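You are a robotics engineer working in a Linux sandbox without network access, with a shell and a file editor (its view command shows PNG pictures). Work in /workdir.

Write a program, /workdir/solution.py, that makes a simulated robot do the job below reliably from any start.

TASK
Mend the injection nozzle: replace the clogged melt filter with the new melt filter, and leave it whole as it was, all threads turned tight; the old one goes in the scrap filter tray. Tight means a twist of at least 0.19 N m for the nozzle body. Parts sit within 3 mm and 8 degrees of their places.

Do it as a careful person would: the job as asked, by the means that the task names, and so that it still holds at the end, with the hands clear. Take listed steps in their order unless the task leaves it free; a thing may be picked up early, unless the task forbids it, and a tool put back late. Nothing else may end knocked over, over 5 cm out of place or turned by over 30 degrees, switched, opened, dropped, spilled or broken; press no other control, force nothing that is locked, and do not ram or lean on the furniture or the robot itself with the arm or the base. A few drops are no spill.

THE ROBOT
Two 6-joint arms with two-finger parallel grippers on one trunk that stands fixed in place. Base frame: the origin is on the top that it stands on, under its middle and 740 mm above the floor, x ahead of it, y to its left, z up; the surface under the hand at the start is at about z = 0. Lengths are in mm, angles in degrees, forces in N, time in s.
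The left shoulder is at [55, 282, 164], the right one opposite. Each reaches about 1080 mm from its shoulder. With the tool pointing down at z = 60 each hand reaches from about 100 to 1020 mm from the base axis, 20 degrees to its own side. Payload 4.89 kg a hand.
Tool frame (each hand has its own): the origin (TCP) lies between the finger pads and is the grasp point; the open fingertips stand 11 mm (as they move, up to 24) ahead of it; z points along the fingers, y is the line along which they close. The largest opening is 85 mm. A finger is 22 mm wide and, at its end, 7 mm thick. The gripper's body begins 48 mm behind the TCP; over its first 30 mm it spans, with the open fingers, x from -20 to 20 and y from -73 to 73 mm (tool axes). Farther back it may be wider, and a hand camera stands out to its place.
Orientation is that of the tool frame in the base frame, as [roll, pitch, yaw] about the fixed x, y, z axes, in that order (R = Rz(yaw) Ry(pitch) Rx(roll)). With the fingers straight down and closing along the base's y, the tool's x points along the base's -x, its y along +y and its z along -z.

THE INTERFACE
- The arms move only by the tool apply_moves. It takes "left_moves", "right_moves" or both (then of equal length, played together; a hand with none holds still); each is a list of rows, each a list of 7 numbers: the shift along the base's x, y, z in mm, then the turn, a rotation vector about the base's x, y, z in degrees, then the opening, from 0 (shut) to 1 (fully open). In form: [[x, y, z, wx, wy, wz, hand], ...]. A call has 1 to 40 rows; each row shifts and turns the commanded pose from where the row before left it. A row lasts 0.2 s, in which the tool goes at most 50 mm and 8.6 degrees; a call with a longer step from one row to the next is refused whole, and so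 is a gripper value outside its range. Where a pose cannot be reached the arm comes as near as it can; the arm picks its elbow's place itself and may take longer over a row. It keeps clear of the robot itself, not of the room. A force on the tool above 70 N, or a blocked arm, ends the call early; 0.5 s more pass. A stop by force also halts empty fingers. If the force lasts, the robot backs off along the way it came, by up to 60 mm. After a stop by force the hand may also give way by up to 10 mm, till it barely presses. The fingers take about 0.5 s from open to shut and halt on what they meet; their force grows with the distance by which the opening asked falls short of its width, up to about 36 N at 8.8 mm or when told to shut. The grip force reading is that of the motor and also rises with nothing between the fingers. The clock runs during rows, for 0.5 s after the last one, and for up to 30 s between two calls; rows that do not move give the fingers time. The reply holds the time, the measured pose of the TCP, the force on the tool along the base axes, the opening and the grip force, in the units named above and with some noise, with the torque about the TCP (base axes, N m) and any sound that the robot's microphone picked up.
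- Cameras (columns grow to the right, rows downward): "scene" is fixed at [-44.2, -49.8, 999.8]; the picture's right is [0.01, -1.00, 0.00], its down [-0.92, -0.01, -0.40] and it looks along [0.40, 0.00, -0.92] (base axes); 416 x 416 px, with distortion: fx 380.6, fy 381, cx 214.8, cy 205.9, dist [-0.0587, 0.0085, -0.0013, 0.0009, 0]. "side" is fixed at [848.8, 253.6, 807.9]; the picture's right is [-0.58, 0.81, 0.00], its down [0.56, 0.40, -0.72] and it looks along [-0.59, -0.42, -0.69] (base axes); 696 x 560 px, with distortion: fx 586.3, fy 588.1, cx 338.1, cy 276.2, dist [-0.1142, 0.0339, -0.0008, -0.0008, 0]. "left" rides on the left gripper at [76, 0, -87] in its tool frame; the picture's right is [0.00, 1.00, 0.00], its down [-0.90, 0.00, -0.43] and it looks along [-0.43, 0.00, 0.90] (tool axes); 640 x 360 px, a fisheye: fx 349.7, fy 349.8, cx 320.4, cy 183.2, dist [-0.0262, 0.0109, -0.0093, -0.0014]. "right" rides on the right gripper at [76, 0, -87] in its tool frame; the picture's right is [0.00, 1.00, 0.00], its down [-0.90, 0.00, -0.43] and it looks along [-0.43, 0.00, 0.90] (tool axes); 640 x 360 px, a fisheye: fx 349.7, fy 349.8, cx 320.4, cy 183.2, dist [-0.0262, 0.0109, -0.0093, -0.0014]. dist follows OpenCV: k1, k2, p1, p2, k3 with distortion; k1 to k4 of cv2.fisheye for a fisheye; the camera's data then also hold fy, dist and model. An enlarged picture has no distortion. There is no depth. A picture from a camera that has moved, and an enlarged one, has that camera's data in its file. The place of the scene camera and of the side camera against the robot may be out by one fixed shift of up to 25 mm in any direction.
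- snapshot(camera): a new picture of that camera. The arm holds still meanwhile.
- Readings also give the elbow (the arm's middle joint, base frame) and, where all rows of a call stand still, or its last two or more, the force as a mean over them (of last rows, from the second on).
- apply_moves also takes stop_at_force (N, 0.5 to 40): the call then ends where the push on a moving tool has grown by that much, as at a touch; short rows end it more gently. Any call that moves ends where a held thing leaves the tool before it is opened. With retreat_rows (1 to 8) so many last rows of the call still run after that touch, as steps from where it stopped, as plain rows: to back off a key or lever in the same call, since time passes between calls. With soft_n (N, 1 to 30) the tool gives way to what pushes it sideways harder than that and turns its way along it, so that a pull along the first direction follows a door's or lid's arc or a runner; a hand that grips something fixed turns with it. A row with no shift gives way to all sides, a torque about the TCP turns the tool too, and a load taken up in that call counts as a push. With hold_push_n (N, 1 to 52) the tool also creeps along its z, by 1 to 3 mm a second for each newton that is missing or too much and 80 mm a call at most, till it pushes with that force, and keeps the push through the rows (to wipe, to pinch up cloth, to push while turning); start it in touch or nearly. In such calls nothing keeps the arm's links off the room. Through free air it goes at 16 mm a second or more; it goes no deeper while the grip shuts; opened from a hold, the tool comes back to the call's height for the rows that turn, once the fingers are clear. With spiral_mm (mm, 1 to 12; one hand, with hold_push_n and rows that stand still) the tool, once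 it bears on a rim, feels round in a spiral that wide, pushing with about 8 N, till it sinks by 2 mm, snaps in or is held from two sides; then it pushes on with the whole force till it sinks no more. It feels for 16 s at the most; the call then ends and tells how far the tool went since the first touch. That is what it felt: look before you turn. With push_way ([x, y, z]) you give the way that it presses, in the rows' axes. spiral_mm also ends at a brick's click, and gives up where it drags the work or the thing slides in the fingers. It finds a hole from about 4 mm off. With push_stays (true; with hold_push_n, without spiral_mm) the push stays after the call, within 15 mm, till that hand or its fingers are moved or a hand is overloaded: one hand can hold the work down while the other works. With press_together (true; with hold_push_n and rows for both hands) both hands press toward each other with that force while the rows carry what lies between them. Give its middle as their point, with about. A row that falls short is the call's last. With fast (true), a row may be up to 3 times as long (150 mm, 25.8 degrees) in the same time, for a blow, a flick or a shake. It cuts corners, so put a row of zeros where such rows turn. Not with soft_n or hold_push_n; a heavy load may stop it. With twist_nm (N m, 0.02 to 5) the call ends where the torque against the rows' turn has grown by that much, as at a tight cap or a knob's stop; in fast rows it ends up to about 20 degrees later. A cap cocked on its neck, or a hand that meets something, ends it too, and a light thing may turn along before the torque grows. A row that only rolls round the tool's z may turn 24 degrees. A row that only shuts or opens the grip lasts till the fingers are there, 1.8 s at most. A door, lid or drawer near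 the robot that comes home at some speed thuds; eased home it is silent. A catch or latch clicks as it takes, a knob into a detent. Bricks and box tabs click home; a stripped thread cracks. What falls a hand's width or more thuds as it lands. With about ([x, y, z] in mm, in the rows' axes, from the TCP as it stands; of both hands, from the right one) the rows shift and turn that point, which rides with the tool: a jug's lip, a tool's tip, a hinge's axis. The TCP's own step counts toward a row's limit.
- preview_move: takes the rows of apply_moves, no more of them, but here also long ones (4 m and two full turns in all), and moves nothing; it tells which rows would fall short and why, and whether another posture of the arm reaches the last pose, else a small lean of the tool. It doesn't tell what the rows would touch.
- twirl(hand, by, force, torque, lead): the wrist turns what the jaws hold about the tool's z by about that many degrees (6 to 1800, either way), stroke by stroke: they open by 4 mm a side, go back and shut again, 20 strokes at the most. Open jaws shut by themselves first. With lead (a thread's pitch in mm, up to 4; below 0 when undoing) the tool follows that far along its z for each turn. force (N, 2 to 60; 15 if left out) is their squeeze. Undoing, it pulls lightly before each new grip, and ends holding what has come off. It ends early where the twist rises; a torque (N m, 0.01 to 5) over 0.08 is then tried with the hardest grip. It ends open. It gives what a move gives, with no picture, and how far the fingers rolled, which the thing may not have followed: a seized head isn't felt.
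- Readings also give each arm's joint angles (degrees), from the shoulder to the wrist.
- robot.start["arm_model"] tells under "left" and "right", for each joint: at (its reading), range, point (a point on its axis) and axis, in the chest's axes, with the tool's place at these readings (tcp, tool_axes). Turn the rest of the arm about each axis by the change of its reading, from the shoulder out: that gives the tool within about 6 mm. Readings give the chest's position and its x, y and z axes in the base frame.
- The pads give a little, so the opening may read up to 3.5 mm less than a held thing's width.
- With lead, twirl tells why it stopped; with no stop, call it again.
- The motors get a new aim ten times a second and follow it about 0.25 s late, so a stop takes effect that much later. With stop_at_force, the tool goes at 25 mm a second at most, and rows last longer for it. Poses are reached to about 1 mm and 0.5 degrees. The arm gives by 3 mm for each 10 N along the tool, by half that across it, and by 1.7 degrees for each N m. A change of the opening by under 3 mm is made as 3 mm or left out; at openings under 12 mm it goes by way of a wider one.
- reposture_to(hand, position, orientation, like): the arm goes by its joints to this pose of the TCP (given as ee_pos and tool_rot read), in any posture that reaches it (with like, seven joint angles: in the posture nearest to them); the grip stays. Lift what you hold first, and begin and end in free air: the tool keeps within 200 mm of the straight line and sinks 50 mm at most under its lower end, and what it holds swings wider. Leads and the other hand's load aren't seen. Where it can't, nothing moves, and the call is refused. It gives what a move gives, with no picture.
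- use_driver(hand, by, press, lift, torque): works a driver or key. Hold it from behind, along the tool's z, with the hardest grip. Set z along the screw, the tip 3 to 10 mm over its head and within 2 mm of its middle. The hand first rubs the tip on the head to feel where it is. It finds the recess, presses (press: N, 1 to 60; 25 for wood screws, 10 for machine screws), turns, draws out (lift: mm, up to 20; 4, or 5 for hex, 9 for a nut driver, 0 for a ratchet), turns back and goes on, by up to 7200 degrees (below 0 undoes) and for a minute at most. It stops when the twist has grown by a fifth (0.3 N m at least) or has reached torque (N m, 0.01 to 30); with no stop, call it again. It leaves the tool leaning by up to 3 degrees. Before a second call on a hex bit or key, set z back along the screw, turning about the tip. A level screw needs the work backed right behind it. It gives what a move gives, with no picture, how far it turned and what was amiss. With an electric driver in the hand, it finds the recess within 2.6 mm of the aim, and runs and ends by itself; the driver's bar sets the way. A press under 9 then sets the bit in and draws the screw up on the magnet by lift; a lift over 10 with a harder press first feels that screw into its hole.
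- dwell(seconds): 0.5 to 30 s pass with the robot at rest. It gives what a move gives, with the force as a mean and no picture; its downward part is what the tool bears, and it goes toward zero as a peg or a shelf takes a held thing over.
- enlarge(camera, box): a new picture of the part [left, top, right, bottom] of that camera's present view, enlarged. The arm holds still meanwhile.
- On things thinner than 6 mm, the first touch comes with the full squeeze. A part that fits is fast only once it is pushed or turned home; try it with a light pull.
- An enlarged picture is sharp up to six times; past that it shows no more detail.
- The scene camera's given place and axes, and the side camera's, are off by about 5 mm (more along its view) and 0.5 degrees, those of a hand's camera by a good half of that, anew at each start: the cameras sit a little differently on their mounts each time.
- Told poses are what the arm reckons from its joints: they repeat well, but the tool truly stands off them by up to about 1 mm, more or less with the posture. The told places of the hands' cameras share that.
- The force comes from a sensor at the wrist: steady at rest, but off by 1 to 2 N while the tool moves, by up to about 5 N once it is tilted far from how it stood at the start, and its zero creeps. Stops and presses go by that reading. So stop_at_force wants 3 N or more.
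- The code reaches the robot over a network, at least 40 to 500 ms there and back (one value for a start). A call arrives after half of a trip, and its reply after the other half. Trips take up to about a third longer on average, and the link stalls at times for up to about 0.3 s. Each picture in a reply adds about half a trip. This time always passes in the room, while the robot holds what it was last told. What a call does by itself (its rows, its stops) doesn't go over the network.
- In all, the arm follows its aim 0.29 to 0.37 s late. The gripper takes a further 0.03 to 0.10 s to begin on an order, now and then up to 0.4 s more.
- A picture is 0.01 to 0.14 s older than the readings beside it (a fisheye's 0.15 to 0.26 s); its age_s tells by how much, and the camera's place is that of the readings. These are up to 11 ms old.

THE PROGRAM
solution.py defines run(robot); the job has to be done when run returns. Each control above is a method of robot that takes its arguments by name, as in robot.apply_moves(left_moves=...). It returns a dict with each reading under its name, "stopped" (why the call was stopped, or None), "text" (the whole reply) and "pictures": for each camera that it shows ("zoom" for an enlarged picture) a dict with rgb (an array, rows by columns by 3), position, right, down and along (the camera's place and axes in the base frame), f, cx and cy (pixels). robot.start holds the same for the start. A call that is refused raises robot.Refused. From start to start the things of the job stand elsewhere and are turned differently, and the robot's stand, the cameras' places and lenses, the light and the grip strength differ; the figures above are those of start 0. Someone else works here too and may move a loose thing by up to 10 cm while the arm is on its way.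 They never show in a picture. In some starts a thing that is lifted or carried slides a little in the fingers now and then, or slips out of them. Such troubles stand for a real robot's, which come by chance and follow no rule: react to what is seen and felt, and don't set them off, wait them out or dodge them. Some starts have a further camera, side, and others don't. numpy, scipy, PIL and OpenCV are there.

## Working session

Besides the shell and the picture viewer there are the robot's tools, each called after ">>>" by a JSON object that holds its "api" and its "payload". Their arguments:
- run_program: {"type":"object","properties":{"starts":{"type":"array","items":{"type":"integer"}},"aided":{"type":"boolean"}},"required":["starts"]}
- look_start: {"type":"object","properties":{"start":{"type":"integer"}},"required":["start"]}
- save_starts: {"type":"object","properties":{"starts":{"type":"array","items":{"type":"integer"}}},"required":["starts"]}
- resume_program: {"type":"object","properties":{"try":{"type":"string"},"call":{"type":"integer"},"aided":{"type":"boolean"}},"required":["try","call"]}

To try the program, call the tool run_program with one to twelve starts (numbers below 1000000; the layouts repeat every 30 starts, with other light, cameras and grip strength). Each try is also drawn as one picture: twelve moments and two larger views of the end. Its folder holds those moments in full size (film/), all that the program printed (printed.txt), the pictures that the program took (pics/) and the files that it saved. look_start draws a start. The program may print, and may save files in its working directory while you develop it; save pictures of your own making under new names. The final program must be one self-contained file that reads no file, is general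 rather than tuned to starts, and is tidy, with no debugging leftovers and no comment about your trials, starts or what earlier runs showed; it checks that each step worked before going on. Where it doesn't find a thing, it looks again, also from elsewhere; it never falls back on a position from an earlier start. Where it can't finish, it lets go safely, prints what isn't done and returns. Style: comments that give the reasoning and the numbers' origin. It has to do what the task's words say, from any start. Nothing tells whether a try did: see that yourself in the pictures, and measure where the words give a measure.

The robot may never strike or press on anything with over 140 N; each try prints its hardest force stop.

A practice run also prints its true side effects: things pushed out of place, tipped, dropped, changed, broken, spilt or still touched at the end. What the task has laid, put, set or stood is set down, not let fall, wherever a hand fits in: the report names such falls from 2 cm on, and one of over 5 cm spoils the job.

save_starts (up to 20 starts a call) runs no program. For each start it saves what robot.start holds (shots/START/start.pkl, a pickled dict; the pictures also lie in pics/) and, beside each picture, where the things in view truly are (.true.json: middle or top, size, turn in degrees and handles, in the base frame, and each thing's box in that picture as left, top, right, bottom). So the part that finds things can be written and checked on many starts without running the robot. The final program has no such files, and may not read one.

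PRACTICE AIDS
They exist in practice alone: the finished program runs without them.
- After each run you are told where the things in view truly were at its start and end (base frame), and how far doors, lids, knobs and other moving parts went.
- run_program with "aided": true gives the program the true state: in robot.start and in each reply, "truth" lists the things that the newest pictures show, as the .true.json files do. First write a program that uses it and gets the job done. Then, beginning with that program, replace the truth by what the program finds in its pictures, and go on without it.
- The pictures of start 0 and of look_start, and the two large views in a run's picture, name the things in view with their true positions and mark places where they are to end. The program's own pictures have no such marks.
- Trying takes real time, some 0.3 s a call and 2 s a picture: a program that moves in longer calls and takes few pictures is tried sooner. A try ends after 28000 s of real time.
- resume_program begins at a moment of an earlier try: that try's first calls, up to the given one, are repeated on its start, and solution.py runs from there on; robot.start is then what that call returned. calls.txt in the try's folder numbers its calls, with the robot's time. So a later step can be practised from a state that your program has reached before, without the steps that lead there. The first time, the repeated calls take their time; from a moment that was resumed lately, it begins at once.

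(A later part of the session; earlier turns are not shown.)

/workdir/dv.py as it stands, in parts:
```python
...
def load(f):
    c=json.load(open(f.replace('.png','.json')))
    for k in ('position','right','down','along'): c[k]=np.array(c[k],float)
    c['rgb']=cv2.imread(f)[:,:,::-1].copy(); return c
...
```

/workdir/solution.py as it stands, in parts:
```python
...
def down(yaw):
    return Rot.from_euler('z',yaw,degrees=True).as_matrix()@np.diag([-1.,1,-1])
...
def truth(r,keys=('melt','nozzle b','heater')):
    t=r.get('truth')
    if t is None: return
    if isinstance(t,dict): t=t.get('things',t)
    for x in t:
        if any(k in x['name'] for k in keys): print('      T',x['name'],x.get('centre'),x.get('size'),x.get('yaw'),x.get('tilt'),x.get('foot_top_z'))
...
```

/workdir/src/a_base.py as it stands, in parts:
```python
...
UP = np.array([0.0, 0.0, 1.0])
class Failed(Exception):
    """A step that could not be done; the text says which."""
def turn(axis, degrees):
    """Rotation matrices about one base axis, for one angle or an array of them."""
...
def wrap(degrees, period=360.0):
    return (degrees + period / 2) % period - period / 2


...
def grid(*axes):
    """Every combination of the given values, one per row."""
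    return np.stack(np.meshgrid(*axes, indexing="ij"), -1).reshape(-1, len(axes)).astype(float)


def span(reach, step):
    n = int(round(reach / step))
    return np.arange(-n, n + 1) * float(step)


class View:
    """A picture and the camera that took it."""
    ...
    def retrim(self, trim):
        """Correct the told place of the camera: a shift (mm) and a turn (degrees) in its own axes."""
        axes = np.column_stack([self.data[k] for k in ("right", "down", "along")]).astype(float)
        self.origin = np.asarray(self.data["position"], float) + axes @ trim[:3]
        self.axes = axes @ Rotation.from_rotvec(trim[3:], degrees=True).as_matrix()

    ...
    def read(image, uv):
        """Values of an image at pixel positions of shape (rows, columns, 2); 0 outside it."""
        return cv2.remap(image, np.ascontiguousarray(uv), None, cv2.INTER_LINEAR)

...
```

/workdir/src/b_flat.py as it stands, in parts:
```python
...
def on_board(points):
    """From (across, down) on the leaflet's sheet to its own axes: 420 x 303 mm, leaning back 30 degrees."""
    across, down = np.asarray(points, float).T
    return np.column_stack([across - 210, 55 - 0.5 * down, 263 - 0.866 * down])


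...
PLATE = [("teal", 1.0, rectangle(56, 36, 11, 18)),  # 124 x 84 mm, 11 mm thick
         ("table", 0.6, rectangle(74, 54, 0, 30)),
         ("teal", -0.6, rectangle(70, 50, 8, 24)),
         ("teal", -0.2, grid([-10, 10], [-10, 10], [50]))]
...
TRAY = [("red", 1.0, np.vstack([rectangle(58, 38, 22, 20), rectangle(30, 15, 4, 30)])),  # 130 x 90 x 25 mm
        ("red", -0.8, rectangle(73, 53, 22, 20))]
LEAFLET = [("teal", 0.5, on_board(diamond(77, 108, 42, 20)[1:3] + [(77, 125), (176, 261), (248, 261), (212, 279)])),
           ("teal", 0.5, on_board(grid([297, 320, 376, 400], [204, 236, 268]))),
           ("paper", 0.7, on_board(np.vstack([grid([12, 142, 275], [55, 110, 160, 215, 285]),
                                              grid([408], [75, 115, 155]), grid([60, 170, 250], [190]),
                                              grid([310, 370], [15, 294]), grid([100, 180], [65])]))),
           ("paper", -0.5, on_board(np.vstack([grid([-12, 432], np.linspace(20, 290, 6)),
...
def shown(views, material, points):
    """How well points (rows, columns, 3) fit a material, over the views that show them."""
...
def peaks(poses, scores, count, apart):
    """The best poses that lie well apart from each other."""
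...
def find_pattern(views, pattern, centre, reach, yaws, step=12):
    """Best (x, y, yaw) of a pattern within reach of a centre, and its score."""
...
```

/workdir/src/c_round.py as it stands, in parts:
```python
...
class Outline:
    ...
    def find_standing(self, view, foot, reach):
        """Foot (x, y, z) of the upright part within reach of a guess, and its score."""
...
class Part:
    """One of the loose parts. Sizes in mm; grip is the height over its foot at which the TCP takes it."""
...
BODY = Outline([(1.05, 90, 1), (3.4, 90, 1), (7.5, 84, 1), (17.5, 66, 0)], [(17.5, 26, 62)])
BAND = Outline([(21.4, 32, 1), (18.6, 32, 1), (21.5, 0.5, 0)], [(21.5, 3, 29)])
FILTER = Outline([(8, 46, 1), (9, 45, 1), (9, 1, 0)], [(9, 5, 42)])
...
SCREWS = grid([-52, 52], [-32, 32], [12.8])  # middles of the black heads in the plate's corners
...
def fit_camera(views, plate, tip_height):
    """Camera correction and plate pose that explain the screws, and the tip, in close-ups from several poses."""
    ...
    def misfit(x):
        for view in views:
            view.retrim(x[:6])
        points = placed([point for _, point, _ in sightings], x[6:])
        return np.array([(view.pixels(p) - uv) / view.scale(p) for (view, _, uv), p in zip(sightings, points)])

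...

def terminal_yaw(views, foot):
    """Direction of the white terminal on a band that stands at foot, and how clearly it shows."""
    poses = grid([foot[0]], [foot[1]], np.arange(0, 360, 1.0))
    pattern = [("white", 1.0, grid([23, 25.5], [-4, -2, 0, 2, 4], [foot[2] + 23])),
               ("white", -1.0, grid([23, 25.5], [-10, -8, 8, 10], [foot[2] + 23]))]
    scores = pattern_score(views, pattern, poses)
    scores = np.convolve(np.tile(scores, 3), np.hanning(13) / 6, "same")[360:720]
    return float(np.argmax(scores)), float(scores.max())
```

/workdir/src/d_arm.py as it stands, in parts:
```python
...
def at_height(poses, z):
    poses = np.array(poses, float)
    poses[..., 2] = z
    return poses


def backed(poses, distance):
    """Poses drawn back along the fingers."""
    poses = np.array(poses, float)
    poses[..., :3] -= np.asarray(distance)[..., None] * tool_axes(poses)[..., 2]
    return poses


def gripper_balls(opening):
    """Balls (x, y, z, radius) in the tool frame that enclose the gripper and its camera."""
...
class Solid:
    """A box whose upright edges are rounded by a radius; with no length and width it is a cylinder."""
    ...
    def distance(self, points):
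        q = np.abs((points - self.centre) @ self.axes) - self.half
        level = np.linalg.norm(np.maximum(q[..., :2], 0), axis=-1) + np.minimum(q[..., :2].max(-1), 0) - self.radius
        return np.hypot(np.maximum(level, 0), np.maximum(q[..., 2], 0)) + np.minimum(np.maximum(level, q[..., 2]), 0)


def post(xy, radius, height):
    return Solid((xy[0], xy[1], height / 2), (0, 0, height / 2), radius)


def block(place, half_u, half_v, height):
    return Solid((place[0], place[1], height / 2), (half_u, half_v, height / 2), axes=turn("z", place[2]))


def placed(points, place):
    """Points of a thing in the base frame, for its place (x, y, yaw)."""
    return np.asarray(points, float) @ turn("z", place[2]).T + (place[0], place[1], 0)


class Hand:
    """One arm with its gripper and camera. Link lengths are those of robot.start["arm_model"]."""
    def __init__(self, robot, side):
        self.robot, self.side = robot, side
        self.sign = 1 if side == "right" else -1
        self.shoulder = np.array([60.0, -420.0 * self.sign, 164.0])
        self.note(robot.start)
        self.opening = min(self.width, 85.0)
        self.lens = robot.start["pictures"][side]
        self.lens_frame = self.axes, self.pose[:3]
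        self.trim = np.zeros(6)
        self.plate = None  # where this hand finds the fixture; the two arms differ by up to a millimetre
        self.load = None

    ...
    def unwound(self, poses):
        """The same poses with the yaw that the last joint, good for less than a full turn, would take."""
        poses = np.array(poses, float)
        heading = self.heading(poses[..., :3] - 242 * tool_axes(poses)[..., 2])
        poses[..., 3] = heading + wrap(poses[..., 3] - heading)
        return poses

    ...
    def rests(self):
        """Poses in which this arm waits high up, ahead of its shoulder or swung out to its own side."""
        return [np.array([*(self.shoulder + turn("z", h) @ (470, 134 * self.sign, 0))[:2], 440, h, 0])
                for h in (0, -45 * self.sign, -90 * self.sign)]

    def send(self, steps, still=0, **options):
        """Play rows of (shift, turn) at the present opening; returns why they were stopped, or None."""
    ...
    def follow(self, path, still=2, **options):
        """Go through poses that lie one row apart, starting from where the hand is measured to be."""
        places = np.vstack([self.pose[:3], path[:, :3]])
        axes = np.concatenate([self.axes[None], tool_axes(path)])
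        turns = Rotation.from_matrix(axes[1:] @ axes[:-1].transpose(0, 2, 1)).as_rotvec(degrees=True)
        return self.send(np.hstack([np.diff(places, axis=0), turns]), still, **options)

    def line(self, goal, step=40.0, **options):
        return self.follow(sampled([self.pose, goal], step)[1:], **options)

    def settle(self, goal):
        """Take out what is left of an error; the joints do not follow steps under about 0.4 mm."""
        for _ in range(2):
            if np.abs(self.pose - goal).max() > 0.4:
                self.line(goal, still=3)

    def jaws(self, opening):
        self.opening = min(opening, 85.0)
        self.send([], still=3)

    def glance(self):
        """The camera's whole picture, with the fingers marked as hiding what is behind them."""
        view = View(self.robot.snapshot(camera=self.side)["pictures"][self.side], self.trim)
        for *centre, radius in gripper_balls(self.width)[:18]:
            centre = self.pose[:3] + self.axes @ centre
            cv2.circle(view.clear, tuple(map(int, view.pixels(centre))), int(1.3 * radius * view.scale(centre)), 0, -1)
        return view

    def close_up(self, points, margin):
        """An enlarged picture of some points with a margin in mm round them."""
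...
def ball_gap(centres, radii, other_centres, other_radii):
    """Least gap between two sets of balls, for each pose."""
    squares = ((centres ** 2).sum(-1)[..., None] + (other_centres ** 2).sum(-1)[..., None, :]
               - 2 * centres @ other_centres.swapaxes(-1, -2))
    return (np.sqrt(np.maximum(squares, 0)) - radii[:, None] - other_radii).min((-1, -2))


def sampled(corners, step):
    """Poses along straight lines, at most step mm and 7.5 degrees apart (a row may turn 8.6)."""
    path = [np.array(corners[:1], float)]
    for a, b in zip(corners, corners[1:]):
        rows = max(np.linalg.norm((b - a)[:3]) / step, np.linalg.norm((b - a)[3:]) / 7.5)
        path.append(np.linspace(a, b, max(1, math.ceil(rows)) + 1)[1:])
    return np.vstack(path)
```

```bash
cd /workdir && cat > src/e_cell.py <<'E'


COMFORT = 12.0  # mm of clearance beyond which one way is as good as another
STUB_TOP = 58.0
TRAY_FLOOR = 4.0
# Yaws against the arm's heading and tilts to try, the plainest first.
SLANTS = sorted(itertools.product(range(-165, 166, 15), (0, -10, 10, -20, 20, -30, 30)),
                key=lambda slant: 20 * abs(slant[1]) + abs(slant[0]))


class Cell:
    """What stands where, and how the arms get about among it."""

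    def __init__(self, robot):
        self.robot = robot
        self.hands = [Hand(robot, "left"), Hand(robot, "right")]  # the working hand comes first
        # The palm is 48 mm behind the TCP and must clear the tip; the fingertips reach 24 mm ahead
        # and must clear the hexagon, the stub and the table. That fixes the grip heights.
        self.band = Part("heater band", BAND, width=43, radius=27, height=32, grip=26, seat=62)
        self.body = Part("nozzle body", BODY, width=35, radius=24, height=90, grip=57, seat=40)
        self.old = Part("clogged filter", FILTER, width=18, radius=9, height=46, grip=43, seat=42)
        self.new = Part("new filter", FILTER, width=18, radius=9, height=46, grip=43, seat=42)
        self.parts = [self.band, self.body, self.old, self.new]
        self.plate = self.tray = self.leaflet = None
        self.floor = 0.0  # the gripper stays above this
        self.overview = []

    @property
    def hand(self):
        return self.hands[0]

    def solids(self, ignore=()):
        solids = [post((0, 0), 55, 100), post((-35, 0), 45, 900)]  # the camera mast between the arms
        if self.plate is not None:
            solids += [block(self.plate, 62, 42, 15), block(self.plate, 44, 22, 34), post(self.plate, 28, 40)]
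            solids += [] if "stub" in ignore else [post(self.plate, 14, STUB_TOP)]
        if self.tray is not None:
            solids += [block((*placed([u, v, 0], self.tray)[:2], self.tray[2]), du, dv, 25)
                       for u, v, du, dv in ((62, 0, 3, 45), (-62, 0, 3, 45), (0, 42, 65, 3), (0, -42, 65, 3))]
        if self.leaflet is not None:
            axes = turn("z", self.leaflet[2])
            solids += [Solid(placed(on_board([(210, 152)])[0], self.leaflet), (213, 5, 154), axes=axes @ turn("x", -30)),
                       Solid(placed([0, 45, 75], self.leaflet), (115, 55, 75), axes=axes)]
        return solids + [post(p.foot, p.radius, p.foot[2] + p.height)
                         for p in self.parts if p.foot is not None and p not in ignore]

    def room(self, hand, poses, opening, ignore=(), other_pose=None, load=None):
        """Least clearance of an arm, and of what it carries, at each pose."""
        other = self.hands[hand is self.hand]
        centres, radii, slack = hand.body(poses, opening)
        lowest = (centres[:, -len(gripper_balls(opening)):, 2] - gripper_balls(opening)[:, 3]).min(1)
        if load:
            rim = np.array([turn("z", a) @ (load.radius - 4, 0, h - load.grip)
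                            for a in range(0, 360, 45) for h in (4, 20, 36)])
            centres = np.concatenate([centres, poses[:, None, :3] + rim], 1)
            radii = np.append(radii, np.full(len(rim), 4.0))
        other_centres, other_radii, _ = other.body(np.array([other.pose if other_pose is None else other_pose]), 85)
        # The table's height is known far better than anything on it, so 3 mm over it is room enough.
        gaps = [slack, lowest - self.floor + COMFORT - 3, ball_gap(centres, radii, other_centres, other_radii) - 10]
        return np.min(gaps + [(solid.distance(centres) - radii).min(1) for solid in self.solids(ignore)], 0)

    def choose(self, options, opening, ignore=(), hands=None):
        """Pick a hand and one of its options, each a row of poses, the best liked first; the other arm makes way."""
        best = (-np.inf,)
        for hand in hands or self.hands:
            other = self.hands[hand is self.hand]
            poses = hand.unwound(options(hand))
            for rest in sorted(other.rests(), key=lambda pose: np.linalg.norm((pose - other.pose)[:3])):
                if best[0] < COMFORT - 2:
                    room = self.room(hand, poses.reshape(-1, 5), opening, ignore, rest).reshape(len(poses), -1)
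                    room = np.minimum(room.min(1), COMFORT)
                    if room.max() > best[0] + 2:
                        best = room.max(), hand, other, rest, poses[np.argmax(room)]
        if best[0] < 0:
            raise Failed("there is no room for the arm")
        _, hand, other, rest, poses = best
        if np.linalg.norm((rest - other.pose)[:3]) > 20:
            self.travel(other, rest)
        self.hands = [hand, other]
        return poses

    def travel(self, hand, goal):
        """Go to a pose by the shortest clear way: up, across or round the shoulder, and down."""
        start = hand.pose
        routes = []
        for rise, fall, bend in itertools.product((0, 110, 160, 220, 300, 360), (0, 110, 160, 220, 300, 360), (0, 1)):
            a, b = at_height(start, max(rise, start[2])), at_height(goal, max(fall, goal[2]))
            middle = (a + b) / 2
            out = [pose[:2] - hand.shoulder[:2] for pose in (a, middle, b)]
            middle[:2] += bend * out[1] * (np.linalg.norm([out[0], out[2]], axis=1).mean() / np.linalg.norm(out[1]) - 1)
            corners = [start] + [q for p, q in zip((start, a, middle, b), (a, middle, b, goal)) if np.abs(q - p).max() > 0.01]
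            routes.append((np.linalg.norm(np.diff(corners + [goal], axis=0)[:, :3], axis=1).sum(), corners))

        def room(poses):
            return self.room(hand, poses, hand.opening, load=hand.load).min()

        need = min(COMFORT, room(np.array([start, goal]))) - 1
        best = (-np.inf,)
        for _, corners in sorted(routes, key=lambda route: route[0]):
            best = max(best, (room(sampled(corners, 12)), corners), key=lambda route: route[0])
            if best[0] >= need:
                break
        if best[0] < min(need, 0):
            raise Failed("there is no clear way for the %s arm" % hand.side)
        stopped = hand.follow(sampled(best[1], 40)[1:]) if len(best[1]) > 1 else None
        self.check_load(hand)
        if stopped or np.abs(hand.pose - goal).max() > 6:
            raise Failed("the %s arm did not get where it was sent (%s)" % (hand.side, stopped or "out of reach"))

    def check_load(self, hand):
        if hand.load and abs(hand.width - hand.load.width) > 4:
            raise Dropped("the %s left the fingers" % hand.load.name)

    def slanted(self, hand, points, slants=SLANTS):
        """Options that bring the TCP to the points in turn, one for each yaw and tilt."""
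        points = np.array(points, float)
        return np.array([np.column_stack([points, hand.heading(points) + yaw, np.full(len(points), tilt)])
                         for yaw, tilt in slants])


class Dropped(Failed):
    """The hand has lost what it held."""
E
cat > src/f_job.py <<'E'


PITCH = 2.0  # mm a turn
THREAD = 1080.0  # degrees from the start of the thread to the seat
SWING = 150.0  # a stroke turns the wrist this far either side of its middle


class Job(Cell):

    # Looking

    def survey(self):
        scene = View(self.robot.start["pictures"]["scene"])
        self.plate, score = find_pattern([scene], PLATE, (550, 0), 540, np.arange(0, 180, 20))
        if score < 0.45:
            raise Failed("the fixture is not in sight")
        self.tray, _ = find_pattern([scene], TRAY, self.plate, 450, np.arange(0, 180, 30), 20)
        rough = self.plate
        middle = (self.plate[:2] + self.tray[:2]) / 2
        self.hands.sort(key=lambda hand: np.linalg.norm(middle + (0, 80) - hand.shoulder[:2]))
        self.floor = 280.0
        self.choose(lambda hand: self.survey_poses(hand, 300), 85)
        self.overview = self.circle(300)
        wide = [view for view, _ in self.overview]
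        scene.origin[:2] += self.plate[:2] - rough[:2]
        self.leaflet, score = find_pattern(wide + [scene], LEAFLET, self.plate, 420, np.arange(0, 360, 10), 20)
        self.note("leaflet", self.leaflet, score)
        if score < 0.45:
            self.leaflet = None
        self.floor = 0.0
        for part in (self.band, self.body, self.old):
            part.foot = np.array([*self.plate[:2], part.seat])
        near = [view for _, view in self.overview + self.circle(195)]
        self.calibrate(near, 130)
        self.overview = wide
        for view in wide:
            view.retrim(self.hand.trim)
        self.leaflet, score = find_pattern(wide + [scene], LEAFLET, self.leaflet, 20, self.leaflet[2] + span(6, 3), 10)
        self.note("leaflet", self.leaflet, score)
        self.tray, score = find_pattern(wide, TRAY, self.plate, 450, np.arange(0, 180, 30), 20)
        self.note("tray", self.tray, score)
        self.band.yaw, score = terminal_yaw(near, self.band.foot)
        self.band_home = self.band.yaw
        self.note("terminal", self.band.yaw, score)
        self.search(self.new, wide)

    def note(self, *what):
        pass

    def survey_poses(self, hand, z):
        """Options for three views of the fixture a third of a turn apart, drawn toward the shoulder if need be."""
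        back = hand.shoulder[:2] - self.plate[:2]
        spots = [(*(self.plate[:2] + back / np.linalg.norm(back) * d), z) for d in (0, 25, 50, 80)]
        sense = 1 if hand.pose[3] < hand.heading(hand.pose) else -1
        return np.array([[(*spot, hand.heading(spot) + sense * yaw, 0) for yaw in (-120, 0, 120)] for spot in spots])

    def circle(self, z):
        hand = self.hand
        views = []
        for pose in self.choose(lambda hand: self.survey_poses(hand, z), 85, hands=[hand]):
            self.travel(hand, pose)
            wide = hand.glance() if z > 250 else None
            if wide and not views:
                self.plate, score = find_pattern([wide], PLATE, self.plate, 70, np.arange(0, 180, 10), 8)
                self.note("plate", self.plate, score)
            views.append((wide, hand.close_up(placed(np.vstack([SCREWS, 130 * UP]), self.plate), 18)))
        return views

    def calibrate(self, views, tip_height):
        hand = self.hand
        hand.trim, hand.plate, misfit = fit_camera(views, self.plate, tip_height)
        self.note("calibrated", hand.side, hand.trim, hand.plate, len(misfit), np.median(misfit), misfit.max())
        if np.median(misfit) > 0.8:
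            raise Failed("the views of the fixture do not agree")
        self.plate = hand.plate
        for part in self.parts:
            if part.foot is not None and part.foot[2] > 30:
                part.foot[:2] = self.plate[:2]

    def candidates(self, part, views, centre, reach):
        """Likely feet of a part that stands on the table, the best first."""
        feet = grid(centre[0] + span(reach, 2.5), centre[1] + span(reach, 2.5), [0])
        feet = feet[np.min([solid.distance(feet + 5 * UP) for solid in self.solids([part])], 0) > 0.7 * part.radius]
        around = np.array([turn("z", a) @ (part.radius + 9, 0, 0) for a in range(0, 360, 45)])
        feet = feet[np.concatenate([shown(views, "table", some[:, None] + around).mean(1)
                                    for some in np.array_split(feet, len(feet) // 20000 + 1)]) > 0.4]
        if not len(feet):
            return []
        scores = np.array([part.outline.score(view, feet, UP, 1.0) for view in views])
        return peaks(feet, scores.sum(0) + scores.max(0), 4, 25)

    def search(self, part, views):
        for guess in self.candidates(part, views, self.plate, 340):
            part.foot = guess
            self.travel(self.hand, self.choose(lambda hand: self.look_poses(hand, guess, part), 85, hands=[self.hand])[0])
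            if self.measure(part, 10):
                return
        part.foot = None
        raise Failed("the %s is not in sight" % part.name)

    def look_poses(self, hand, foot, part):
        poses = self.slanted(hand, [foot + part.height * UP])
        return np.concatenate([backed(poses, d) for d in (90, 150, 240)])

    def measure(self, part, reach):
        """Look closely where a standing part should be, and correct its place if it is there."""
        view = self.hand.close_up([part.foot, part.foot + part.height * UP], part.radius + reach + 4)
        foot, score = part.outline.find_standing(view, part.foot, reach)
        self.note("measured", part.name, foot, score)
        if score < 0.33:
            return None
        part.foot = foot
        return view

    # Handling

    def take(self, part, grasp):
        """From over a standing part, go down round it and shut the fingers."""
        hand = self.hand
        if hand.line(grasp, step=5, stop_at_force=8):
            return False
        hand.settle(grasp)
        hand.jaws(0)
        self.note("took", part.name, hand.width, hand.pose - grasp, hand.force)
        if abs(hand.width - part.width) > 2.5:
            return False
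        hand.load, self.held_yaw, part.foot = part, part.yaw - hand.pose[3], None
        return True

    def lift(self, z):
        hand = self.hand
        stopped = hand.line(at_height(hand.pose, z), step=5, stop_at_force=15, still=0)
        self.check_load(hand)
        if stopped:
            raise Failed("the hand is caught as it rises (%s)" % stopped)

    def release(self):
        """Open in two steps, since a sudden opening can flick a light part, and rise clear of the part."""
        hand, part = self.hand, self.hand.load
        part.yaw = hand.pose[3] + self.held_yaw
        hand.load = None
        hand.jaws(hand.width + 5)
        hand.jaws(part.width + 20)
        hand.line(at_height(hand.pose, max(part.foot[2] + part.height, self.stack_top(part.foot)) + 40), step=15, still=0)

    def stack_top(self, xy):
        return max([0] + [p.foot[2] + p.height for p in self.parts
                          if p.foot is not None and np.linalg.norm(p.foot[:2] - xy[:2]) < 10])

    def lower(self, z, force=4):
        """Go down until the held part bears on something, at most to 4 mm under height z of its foot."""
        hand, part = self.hand, self.hand.load
        goal = at_height(hand.pose, z + part.grip)
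        stopped = None
        if hand.pose[2] > goal[2] + 12:
            stopped = hand.line(at_height(goal, goal[2] + 8), step=5, stop_at_force=force + 1, still=0)
        if not stopped:
            stopped = hand.line(at_height(goal, goal[2] - 4), step=1.5, stop_at_force=force, still=0)
        self.check_load(hand)
        self.note("lowered", part.name, hand.pose[2] - goal[2], hand.pose, hand.force, stopped)
        return hand.pose[2] - goal[2] if stopped else None

    def set_down(self, pose, z):
        hand, part = self.hand, self.hand.load
        self.travel(hand, at_height(pose, z + part.grip + (40 if z else 20)))
        over = self.lower(z)
        if over is None or over > 12:
            raise Failed("the %s found no footing" % part.name)
        part.foot = np.array([*hand.pose[:2], z])
        self.release()

    def parking(self, part, yaws):
        """A free spot of table near the fixture, as the pose that sets the part down there."""
        spots = grid(self.plate[0] + span(300, 15), self.plate[1] + span(300, 15), [0])
        disc = np.array([turn("z", a) @ (r, 0, 0) for a in range(0, 360, 30) for r in (15, 35, 55)], np.float32)
        table = np.max([shown([view], "table", spots[:, None] + disc) for view in self.overview], 0)
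        spots = spots[np.sort(table, 1)[:, 1] > 0.5]
        gap = np.min([solid.distance(spots + 10 * UP) for solid in self.solids()], 0)
        others = [self.plate[:2]] + [p.foot[:2] for p in self.parts if p.foot is not None]
        apart = np.linalg.norm(spots[:, None, :2] - np.array(others), axis=2)
        # 130 mm keeps the camera, which stands out 97 mm, off the other parts at any yaw.
        cost = apart[:, 0] + 5 * np.maximum(130 - apart.min(1), 0) + 5 * np.maximum(60 - gap, 0)
        spots = spots[np.argsort(cost)[:60]]

        def options(hand):
            return [[(x, y, z, hand.heading((x, y)) + yaw + more, 0) for z in (part.grip, part.height + 80) for more in (0, -30, 30)]
                    for x, y, _ in spots for yaw in yaws]

        pose = self.choose(options, part.width + 20, hands=[self.hand])[0]
        self.note("parking", part.name, pose)
        return pose

    def nearest_yaws(self):
        """Yaws against the heading, beginning with the one that the hand has."""
        now = self.hand.pose[3] - self.hand.heading(self.hand.pose)
        return sorted(range(-120, 121, 30), key=lambda yaw: abs(yaw - now))

    def at_fixture(self, part, yaw, tilt=0.0, foot=None):
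        return np.array([*self.plate[:2], (part.seat if foot is None else foot) + part.grip, yaw, tilt])

    def fetch(self, part, options):
        """Pick a part up from the table; options(hand) gives rows of poses that begin with the grasp."""
        for _ in range(6):
            def with_approach(hand):
                poses = np.array(options(hand))
                return np.concatenate([poses, backed(poses[:, :1], part.height - part.grip + 70)], 1)

            *poses, above = self.choose(with_approach, part.width + 20, [part, "stub"] + self.mounted())
            hand = self.hand
            if hand.plate is None:
                self.calibrate([view for _, view in self.circle(260) + self.circle(195)], 0)
                continue
            self.plate = hand.plate
            hand.jaws(part.width + 20)
            self.travel(hand, above)
            was, yaw = part.foot, part.yaw
            view = self.measure(part, 10)
            if not view:
                self.search(part, [hand.glance()])
                continue
            if part is self.band:
                part.yaw, score = terminal_yaw([view], part.foot)
                self.note("terminal", part.yaw, score, yaw)
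            if np.linalg.norm(part.foot - was) > 5 or abs(wrap(part.yaw - yaw)) > 15:
                continue
            poses[0][:2] = part.foot[:2]
            if self.take(part, poses[0]):
                return poses
            hand.jaws(part.width + 20)
            hand.line(above, step=10)
        raise Failed("the %s cannot be picked up" % part.name)

    def mounted(self):
        return [part for part in self.parts if part.foot is not None and part.foot[2] > 30]

    def take_from_fixture(self, part, options):
        *poses, = self.choose(options, part.width + 20, ["stub"] + self.mounted())
        hand = self.hand
        hand.jaws(part.width + 20)
        self.travel(hand, at_height(poses[0], self.stack_top(self.plate) + 40))
        if not self.take(part, poses[0]):
            raise Failed("the %s cannot be gripped" % part.name)
        return poses

    def roll(self, degrees, lead=0.0, step=20.0, **options):
        """Turn the hand about the upright, anticlockwise from above if positive, rising by lead mm a turn."""
        rows = math.ceil(abs(degrees) / step)
        return self.hand.send([np.array([0, 0, lead / 360, 0, 0, 1]) * degrees / rows] * rows, **options)

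    def regrip(self, yaw, foot):
        """Let the body go, turn the wrist back and take it again."""
        hand, body = self.hand, self.body
        body.yaw, hand.load = hand.pose[3] + self.held_yaw, None
        hand.jaws(hand.width + 5)
        hand.jaws(body.width + 12)
        self.roll(yaw - hand.pose[3], step=23)
        if not self.take(body, self.at_fixture(body, yaw, foot=foot)):
            raise Failed("the nozzle body cannot be gripped again")

    # The steps

    def take_off_band(self):
        band = self.band
        poses = self.take_from_fixture(band, lambda hand: [
            [self.at_fixture(band, band.yaw + side + more)] for more in (0, 20, -20, 40, -40) for side in (180, 0)])
        self.lift(130 + band.grip + COMFORT + 2)
        self.set_down(self.parking(band, self.nearest_yaws()), 0)

    def take_off_body(self):
        body = self.body
        low, *_, high = self.take_from_fixture(body, lambda hand: [
            [self.at_fixture(body, hand.heading(self.plate) + yaw) for yaw in np.linspace(a, a + size, 21)]
            for size in (2 * SWING, 240, 180, 120, 60) for a in np.arange(-SWING, SWING - size + 1, 30)])
        hand = self.hand
        self.body_home = body.yaw
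        goal = THREAD + 40
        while True:
            turned = hand.pose[3] + self.held_yaw - self.body_home
            if turned < goal - 5:
                if hand.pose[3] > high[3] - 5:
                    self.regrip(low[3], body.seat + PITCH * min(turned, THREAD) / 360)
                stopped = self.roll(min(high[3] - hand.pose[3], goal - turned), PITCH, step=15, still=1)
                self.note("undo", turned, hand.pose, hand.force, hand.torque, stopped)
                continue
            if not hand.line(at_height(hand.pose, hand.pose[2] + 6), step=1.5, stop_at_force=12, still=0):
                break
            if goal > THREAD + 720:
                raise Failed("the nozzle body does not come off its thread")
            hand.line(self.at_fixture(body, hand.pose[3], foot=body.seat + PITCH * THREAD / 360))
            goal += 120
        self.lift(self.stack_top(self.plate) + body.grip + COMFORT + 2)
        self.set_down(self.parking(body, self.nearest_yaws()), 0)

    def scrap_old_filter(self):
        old = self.old

        def options(hand):
            return np.concatenate([self.slanted(hand, [(*self.plate[:2], old.seat + old.grip),
                                                       spot + old.grip * UP, spot + (old.grip + 60) * UP])[:, None]
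                                   for spot in placed([(u, 0, TRAY_FLOOR) for u in (0, 25, -25)], self.tray)], 1).reshape(-1, 3, 5)

        _, pose, _ = self.take_from_fixture(old, options)
        self.lift(STUB_TOP + old.grip + COMFORT + 2)
        self.set_down(pose, TRAY_FLOOR)

    def mount(self, part, pose, clear, foot):
        """Carry the held part over the fixture and lower it until its foot is at the given height."""
        hand = self.hand
        above = at_height(pose, clear + part.grip + COMFORT + 2)
        self.travel(hand, above)
        near = at_height(pose, clear + part.grip + 5)
        hand.line(near, step=10)
        hand.settle(near)
        self.note("over", part.name, hand.pose - near)
        over = self.lower(foot, force=6)
        if over is None or over > 2.5:
            hand.send([], still=10, hold_push_n=10, spiral_mm=3)
            self.note("spiral", hand.pose, hand.force, hand.pose[2] - part.grip - foot)
            if hand.pose[2] - part.grip - foot > 2.5:
                raise Failed("the %s does not go home" % part.name)

    def fit_new_filter(self):
        new = self.new
        _, pose = self.fetch(new, lambda hand: self.slanted(
            hand, [new.foot + new.grip * UP, (*self.plate[:2], new.seat + new.grip)]))
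        self.lift(new.grip + 20)
        self.mount(new, pose, STUB_TOP, new.seat)
        new.foot = np.array([*self.plate[:2], new.seat])
        self.release()

    def turned_grasps(self, part, home, yaws):
        return [[(*part.foot[:2], part.grip, yaw, 0), self.at_fixture(part, yaw + home - part.yaw)] for yaw in yaws]

    def screw_on_body(self):
        body = self.body
        _, pose = self.fetch(body, lambda hand: self.turned_grasps(
            body, self.body_home, hand.heading(self.plate) + np.arange(150, -151, -15) + body.yaw - self.body_home))
        hand = self.hand
        self.lift(body.grip + 20)
        start = body.seat + PITCH * THREAD / 360
        self.mount(body, pose, self.stack_top(self.plate), start)
        first = hand.pose[3] + self.held_yaw
        heading = hand.heading(self.plate)
        for _ in range(8):
            stopped = self.roll(heading - SWING - hand.pose[3], PITCH, step=12, twist_nm=0.26, soft_n=3, still=2)
            hand.send([], still=3)
            turned = first - hand.pose[3] - self.held_yaw
            self.note("do up", turned, hand.pose, hand.force, hand.torque, stopped)
            if stopped:
                break
            self.regrip(heading + SWING, max(start - PITCH * turned / 360, body.seat))
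        body.foot = np.array([*self.plate[:2], body.seat])
        self.release()

    def slide_on_band(self):
        band = self.band
        _, pose = self.fetch(band, lambda hand: self.turned_grasps(
            band, self.band_home, [band.yaw + side + more for more in (0, 20, -20, 40, -40) for side in (0, 180)]))
        pose[3] = self.band_home - self.held_yaw
        self.lift(band.grip + 20)
        self.mount(band, self.hand.unwound(pose), 130, band.seat)
        band.foot = np.array([*self.plate[:2], band.seat])
        self.release()

    def stand_clear(self):
        hand = self.hand
        hand.jaws(85)
        self.travel(hand, at_height(hand.pose, 260))


def run(robot):
    job = Job(robot)
    try:
        for step in (job.survey, job.take_off_band, job.take_off_body, job.scrap_old_filter, job.fit_new_filter,
                     job.screw_on_body, job.slide_on_band, job.stand_clear):
            step()
    except (Failed, robot.Refused) as why:
        print("Not done:", why)
E
cat > src/z_dev.py <<'E'


# ---- development logging
import pickle, time as _time, traceback
np.set_printoptions(precision=2, suppress=True, linewidth=200)
LOG = []
class Spy:
    def __init__(s, robot):
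        s._r = robot; s.start = robot.start; s.Refused = robot.Refused; s.n = 0; s.truth = {}; s.t = 0; s.last = None
        s.take(robot.start)
    def take(s, r):
        t = r.get('truth')
        if isinstance(t, dict): t = t.get('things', t)
        if t: s.truth = {x['name']: x for x in t}
        s.t = r.get('time', s.t)
    def __getattr__(s, name):
        f = getattr(s._r, name)
        def call(**kw):
            s.n += 1
            r = f(**kw); s.take(r)
            extra = [l for l in r['text'].split('\n') if l and not l.startswith(('left_', 'right_', 'chest', 'time', 'right joints', 'left joints', 'stopped in'))]
            if name not in ('snapshot', 'enlarge'):
                s.last = r
                if extra: print('   #%d' % s.n, name, [e[:150] for e in extra], file=FULL)
                if r['stopped']: print('   #%d' % s.n, 'STOP', r['stopped'][:150], file=FULL)
            else:
                h = JOB.hand
                LOG.append(dict(n=s.n, name=name, trim=h.trim.copy(), side=h.side, pose=h.pose.copy(), axes=h.axes.copy(), width=h.width, load=h.load and h.load.name, truth=dict(s.truth), by=[f.name for f in traceback.extract_stack()[-7:-1]]))
            return r
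        return call
NAMES = {'heater band': 'heater band', 'nozzle body': 'nozzle body', 'new filter': 'new melt filter', 'clogged filter': 'clogged melt filter', 'leaflet': 'nozzle leaflet', 'tray': 'scrap', 'terminal': 'heater band'}
def _note(self, *what):
    sp = self.robot
    txt = ' '.join('%.2f' % w if isinstance(w, (float, np.floating)) else str(w)[:110] for w in what)
    for w in what[:2]:
        if isinstance(w, str) and w in NAMES and what[0] in ('measured', 'leaflet', 'tray', 'terminal', 'held') and NAMES[w] in sp.truth:
            t = sp.truth[NAMES[w]]; txt += '   TRUE %s yaw %s tilt %s' % (t.get('centre', t.get('top')), t.get('yaw'), t.get('tilt'))
    print('#%d t=%.0f %s' % (sp.n, sp.t, txt), file=FULL); FULL.flush()
Job.note = _note
_init = Job.__init__
def _init2(self, robot):
    global JOB
    _init(self, robot); JOB = self
Job.__init__ = _init2
_run = run
def run(robot):
    global FULL
    FULL = open('log.txt', 'w'); LOG.clear()
    t0 = _time.time(); sp = Spy(robot)
    try:
        _run(sp)
    except Exception:
        traceback.print_exc(); traceback.print_exc(file=FULL)
    print('END calls %d t=%.0f real %.0f' % (sp.n, sp.t, _time.time() - t0), file=FULL); FULL.close()
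    pickle.dump(LOG, open('log.pkl', 'wb'))
E
cat > build.sh <<'E'
#!/bin/sh
cd /workdir/src && cat a_base.py b_flat.py c_round.py d_arm.py e_cell.py f_job.py $1 > ../solution.py && python3 -m py_compile ../solution.py
E
chmod +x build.sh; ./build.sh z_dev.py
```

```text
(no output)
```

>>> {"api": "run_program", "payload": {"starts": [0], "aided": true}}

```text
start 0: the program ran to its end; ended at 400 s after 160 calls; force stops 0; side effects: none; picture: runs/011_start0/film.png
truly, at the start (base frame, mm): new melt filter middle [313.0, 41.0, 23.0], turned -177.0 degrees; heater band middle [297.0, -40.0, 78.0], turned -90.0 degrees; nozzle body middle [300.0, -40.0, 85.0], turned -90.0 degrees; scrap top [205.0, 104.0, 4.0], turned -79.0 degrees; nozzle leaflet middle [468.0, -115.0, 133.0], turned -96.0 degrees; brass bush middle [576.0, 440.0, 15.0], turned 180.0 degrees; parts bin middle [650.0, 480.0, 60.0], turned -89.0 degrees; brass bush middle [574.0, 479.0, 15.0], turned 180.0 degrees; parts bin middle [650.0, -560.0, 60.0], turned -89.0 degrees; sealing ring middle [591.0, -532.0, 8.0], turned 180.0 degrees; brass bush middle [574.0, 520.0, 15.0], turned 180.0 degrees; brass bush middle [626.0, 522.0, 15.0], turned 180.0 degrees; sealing ring middle [589.0, -586.0, 8.0], turned 180.0 degrees; sealing ring middle [649.0, -588.0, 8.0], turned 180.0 degrees
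truly, at the end (base frame, mm): new melt filter middle [300.0, -40.0, 65.0], turned 174.0 degrees; heater band middle [192.0, -115.0, 16.0], turned -91.0 degrees; nozzle body middle [300.0, -40.0, 85.0], turned -89.0 degrees; clogged melt filter middle [206.0, 100.0, 27.0], turned -85.0 degrees; scrap top [205.0, 104.0, 4.0], turned -79.0 degrees; filter block middle [290.0, -240.0, 9.0], turned -90.0 degrees; scrap filter tray middle [205.0, 104.0, 13.0], turned -79.0 degrees; nozzle leaflet middle [468.0, -115.0, 133.0], turned -96.0 degrees
Not done: the heater band cannot be picked up
```

```bash
cd /workdir; ls runs/011_start0; cat runs/011_start0/log.txt | cut -c1-230
```

```text
calls.txt
film
film.png
log.pkl
log.txt
pics
printed.txt
solution.py
#3 t=6 plate [301.   -40.5   88.75] 0.96
#10 t=18 leaflet [ 476.  -110.5  262.5] 0.90   TRUE [468.0, -115.0, 133.0] yaw -96.0 tilt 0
#16 t=32 calibrated left [-1.79  0.47  2.25  0.33 -0.06  0.08] [301.   -39.91  90.22] 28 0.19 0.38
#16 t=32 leaflet [ 474.75 -109.25  262.88] 0.92   TRUE [468.0, -115.0, 133.0] yaw -96.0 tilt 0
#16 t=32 tray [206.   100.09 101.25] 1.00   TRUE [205.0, 104.0, 4.0] yaw -79.0 tilt None
#16 t=32 terminal 180.00 0.52   TRUE [297.0, -40.0, 78.0] yaw -90.0 tilt 0
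#18 t=41 measured new filter [313.87  41.59   0.  ] 0.61   TRUE [313.0, 41.0, 23.0] yaw -177.0 tilt 0
#24 t=57 took heater band 42.80 [ 0.2   0.11 -0.6  -0.2   0.1 ] [-0.4  0.   1.1]
#25 t=61 parking heater band [ 196.   -114.91   26.     -1.68    0.  ]
   #28 STOP stopped in row 9 (left hand): the force on the tool changed by as much as was asked; the commanded pose now lies on the row's line, as far along as th
#28 t=69 lowered heater band -0.60 [ 195.8 -114.8   25.4   -1.5    0.2] [-0.1 -0.6  1.1] stopped in row 9 (left hand): the force on the tool changed by as much as was asked; the commanded pose now li
#37 t=93 took nozzle body 34.80 [-0.2  -0.49  0.6   0.39  0.1 ] [-3.4 -4.   3. ]
#38 t=98 undo 0.00 [300.5 -40.9  99.2 102.4   0.3] [-2.9 -3.5 -0.4] [-0.06 -0.03 -0.05] None
#45 t=113 took nozzle body 34.80 [ 0.1  -0.39  0.04 -0.21  0.2 ] [-0.5 -3.5 -0.3]
#46 t=118 undo 299.40 [300.5 -40.9 100.3 102.9   0.2] [-3.5 -4.9 -3. ] [ 0.02 -0.17 -0.03] None
#53 t=133 took nozzle body 34.80 [-0.1  -0.39  0.37 -0.31 -0.4 ] [-3.6 -4.1 -0.4]
#54 t=138 undo 599.90 [300.3 -40.7 102.3 102.8   0.2] [-3.2 -4.2  0. ] [ 0.09 -0.11 -0.05] None
#61 t=153 took nozzle body 34.40 [ 0.4  -0.39  0.6  -0.31  0.1 ] [ 0.4  0.5 -0.4]
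#62 t=157 undo 900.40 [300.  -40.7 103.6  22.1   0.5] [-1.4 -1.1  0.6] [ 0.04  0.19 -0.01] None
#64 t=162 parking nozzle body [ 121.     -9.91   57.   -183.95    0.  ]
   #67 STOP stopped in row 7 (left hand): the force on the tool changed by as much as was asked; the commanded pose now lies on the row's line, as far along as th
#67 t=174 lowered nozzle body 1.50 [ 122.    -8.8   58.5 -183.9    0.1] [-0.5 -0.9 -4.8] stopped in row 7 (left hand): the force on the tool changed by as much as was asked; the commanded pose now li
#76 t=195 took clogged filter 18.00 [-0.6   0.01 -0.1  -0.31  0.2 ] [-0.1 -1.2 -0.5]
   #80 STOP stopped in row 8 (left hand): the force on the tool changed by as much as was asked; the commanded pose now lies on the row's line, as far along as th
#80 t=205 lowered clogged filter 0.00 [206.3  99.7  47.  -43.2   0. ] [-0.1 -0.9  0.3] stopped in row 8 (left hand): the force on the tool changed by as much as was asked; the commanded pose now li
#86 t=214 measured new filter [313.75  42.09   0.  ] 0.63   TRUE [313.0, 41.0, 23.0] yaw -177.0 tilt 0
#90 t=225 took new filter 18.00 [-0.15 -0.39  0.8  -0.01  0.1 ] [-0.6 -0.3  0.7]
#93 t=231 over new filter [ 0.3   0.01  0.3  -0.01 -0.3 ]
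   #95 STOP stopped in row 7 (left hand): the force on the tool changed by as much as was asked; the commanded pose now lies on the row's line, as far along as th
#95 t=234 lowered new filter 0.80 [300.8  -39.6   85.8  -92.47   9.7 ] [-3.3 -0.8  2. ] stopped in row 7 (left hand): the force on the tool changed by as much as was asked; the commanded pose now li
#101 t=244 measured nozzle body [123.25  -8.3    0.  ] 0.61   TRUE [122.0, -9.0, 45.0] yaw 98.0 tilt 0
#105 t=256 took nozzle body 34.40 [ 0.45  0.4  -0.1  -0.21 -0.3 ] [-1.6  0.7  2.2]
#108 t=267 over nozzle body [ 0.1  -0.19  0.1   0.19  0.  ]
   #109 STOP stopped in row 8 (left hand): the force on the tool changed by as much as was asked; the commanded pose now lies on the row's line, as far along as th
#109 t=269 lowered nozzle body 11.20 [301.4 -40.2 114.2  27.8  -0.1] [ 0.3 -0.8 -2.8] stopped in row 8 (left hand): the force on the tool changed by as much as was asked; the commanded pose now li
   #110 apply_moves ['the left tool went since the first touch: [-1.9, -0.2, -11.5]']
   #110 STOP stopped in row 10 (left hand): it sank and bears again, or is held from two sides; the commanded pose is now the measured one
#110 t=273 spiral [299.6 -40.5 102.8  27.8   0.1] [-0.4 -0.9 -2.7] -0.20
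#112 t=280 do up 225.30 [ 300.9  -40.4  101.6 -197.5    0.4] [-0.1 -3.9 -4. ] [ 0.09 -0.1   0.05] None
#119 t=294 took nozzle body 34.80 [-0.7  -0.89  0.65 -0.01  0.  ] [-3.8  0.1  0.2]
#121 t=302 do up 525.40 [ 300.6  -40.4  100.5 -197.5    0.3] [-0.9 -1.2  0.1] [ 0.11 -0.14 -0.02] None
#128 t=317 took nozzle body 34.80 [-0.5  -0.09  0.02  0.09 -0.2 ] [-2.5 -0.4  0.4]
#130 t=325 do up 825.50 [ 300.2  -40.2   98.5 -197.4   -0. ] [-0.1 -0.2 -0.5] [ 0.04 -0.03 -0.01] None
#137 t=339 took nozzle body 34.40 [-0.7   0.31  0.39 -0.41  0.2 ] [-3.1 -1.6  0.5]
   #138 STOP stopped in row 23 (left hand): the torque grew by the amount asked; the commanded pose is now the measured one
#139 t=346 do up 1072.90 [ 300.   -40.5   97.5 -145.2    0.3] [0.8 0.2 0.3] [ 0.1  -0.04 -0.34] stopped in row 23 (left hand): the torque grew by the amount asked; the commanded pose is now the measured one
#145 t=356 measured heater band [ 195.68 -114.55    0.  ] 0.53   TRUE [192.0, -115.0, 16.0] yaw -91.0 tilt 0
#145 t=356 terminal 0.00 0.00 178.70   TRUE [192.0, -115.0, 16.0] yaw -91.0 tilt 0
#148 t=364 measured heater band [ 195.18 -114.3     0.  ] 0.48   TRUE [192.0, -115.0, 16.0] yaw -91.0 tilt 0
#148 t=364 terminal 179.00 0.78 0.00   TRUE [192.0, -115.0, 16.0] yaw -91.0 tilt 0
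#151 t=373 measured heater band [ 195.93 -114.42    0.  ] 0.53   TRUE [192.0, -115.0, 16.0] yaw -91.0 tilt 0
#151 t=373 terminal 0.00 0.00 179.00   TRUE [192.0, -115.0, 16.0] yaw -91.0 tilt 0
#154 t=382 measured heater band [ 195.3  -114.42    0.  ] 0.48   TRUE [192.0, -115.0, 16.0] yaw -91.0 tilt 0
#154 t=382 terminal 179.00 0.78 0.00   TRUE [192.0, -115.0, 16.0] yaw -91.0 tilt 0
#157 t=391 measured heater band [ 195.68 -114.42    0.  ] 0.54   TRUE [192.0, -115.0, 16.0] yaw -91.0 tilt 0
#157 t=391 terminal 0.00 0.00 179.00   TRUE [192.0, -115.0, 16.0] yaw -91.0 tilt 0
#160 t=400 measured heater band [ 195.05 -114.55    0.  ] 0.50   TRUE [192.0, -115.0, 16.0] yaw -91.0 tilt 0
#160 t=400 terminal 179.00 0.78 0.00   TRUE [192.0, -115.0, 16.0] yaw -91.0 tilt 0
END calls 160 t=400 real 444
```

```bash
cd /workdir && python3 - <<'E'
s=open('src/f_job.py').read()
s=s.replace('''                part.yaw, score = terminal_yaw([view], part.foot)
                self.note("terminal", part.yaw, score, yaw)
''','''                seen, score = terminal_yaw([view], part.foot)
                self.note("terminal", seen, score, yaw)
                part.yaw = seen if score > 0.2 else yaw + 120
''')
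s=s.replace('''for more in (0, 20, -20, 40, -40) for side in (0, 180)]))''','''for side in (180,) for more in (0, 20, -20, 40, -40)]))''')
s=s.replace('''        hand.jaws(hand.width + 5)
        hand.jaws(body.width + 12)
        self.roll(yaw - hand.pose[3], step=23)
        if not self.take(body, self.at_fixture(body, yaw, foot=foot)):
''','''        hand.jaws(hand.width + 5, body.width + 12)
        self.roll(yaw - hand.pose[3], step=23)
        hand.line(self.at_fixture(body, yaw, foot=foot))
        if not self.shut_on(body):
''')
s=s.replace('''        hand.settle(grasp)
        hand.jaws(0)
        self.note("took", part.name, hand.width, hand.pose - grasp, hand.force)
''','''        hand.settle(grasp)
        return self.shut_on(part)

    def shut_on(self, part):
        hand = self.hand
        hand.jaws(0)
        self.note("took", part.name, hand.width, hand.pose, hand.force)
''')
s=s.replace('''        hand.jaws(hand.width + 5)
        hand.jaws(part.width + 20)
''','''        hand.jaws(hand.width + 5, part.width + 20)
''')
open('src/f_job.py','w').write(s)
s=open('src/d_arm.py').read()
s=s.replace('''    def jaws(self, opening):
        self.opening = min(opening, 85.0)
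        self.send([], still=3)
''','''    def jaws(self, *openings):
        """Go through these openings in mm; a row that only changes the grip lasts till the fingers are there."""
        self.opening = openings[-1]
        rows = [[0.0] * 6 + [opening / 85] for opening in openings]
        self.note(self.robot.apply_moves(**{self.side + "_moves": rows + rows[-1:]}))
''')
s=s.replace('''        for _ in range(2):
            if np.abs(self.pose - goal).max() > 0.4:
                self.line(goal, still=3)''','''        for _ in range(2):
            if (np.abs(self.pose - goal) > (0.45, 0.45, 1, 1, 0.45)).any():
                self.line(goal)''')
open('src/d_arm.py','w').write(s)
s=open('src/e_cell.py').read()
s=s.replace('grip=57','grip=63')
open('src/e_cell.py','w').write(s)
s=open('src/z_dev.py').read()
s=s.replace('''_run = run
''','''def _held(self, tag):
    h = self.hand; p = h.load
    foot = h.pose[:3] - p.grip * UP
    h.close_up([foot, foot + p.height * UP], p.radius + 8)
    self.note('held', p.name, tag, foot + p.height / 2 * UP, wrap(h.pose[3] + self.held_yaw))
_lower = Job.lower
def _lower2(self, *a, **k):
    _held(self, 'before lowering'); return _lower(self, *a, **k)
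Job.lower = _lower2
_run = run
''').replace("print('   #%d' % s.n, 'STOP', r['stopped'][:150], file=FULL)","print('   #%d' % s.n, 'STOP', r['stopped'][:130], file=FULL) if 'was asked' not in r['stopped'] and 'amount asked' not in r['stopped'] else 0").replace("str(w)[:110]","str(w)[:60]")
open('src/z_dev.py','w').write(s)
E
./build.sh z_dev.py
```

```text
(no output)
```

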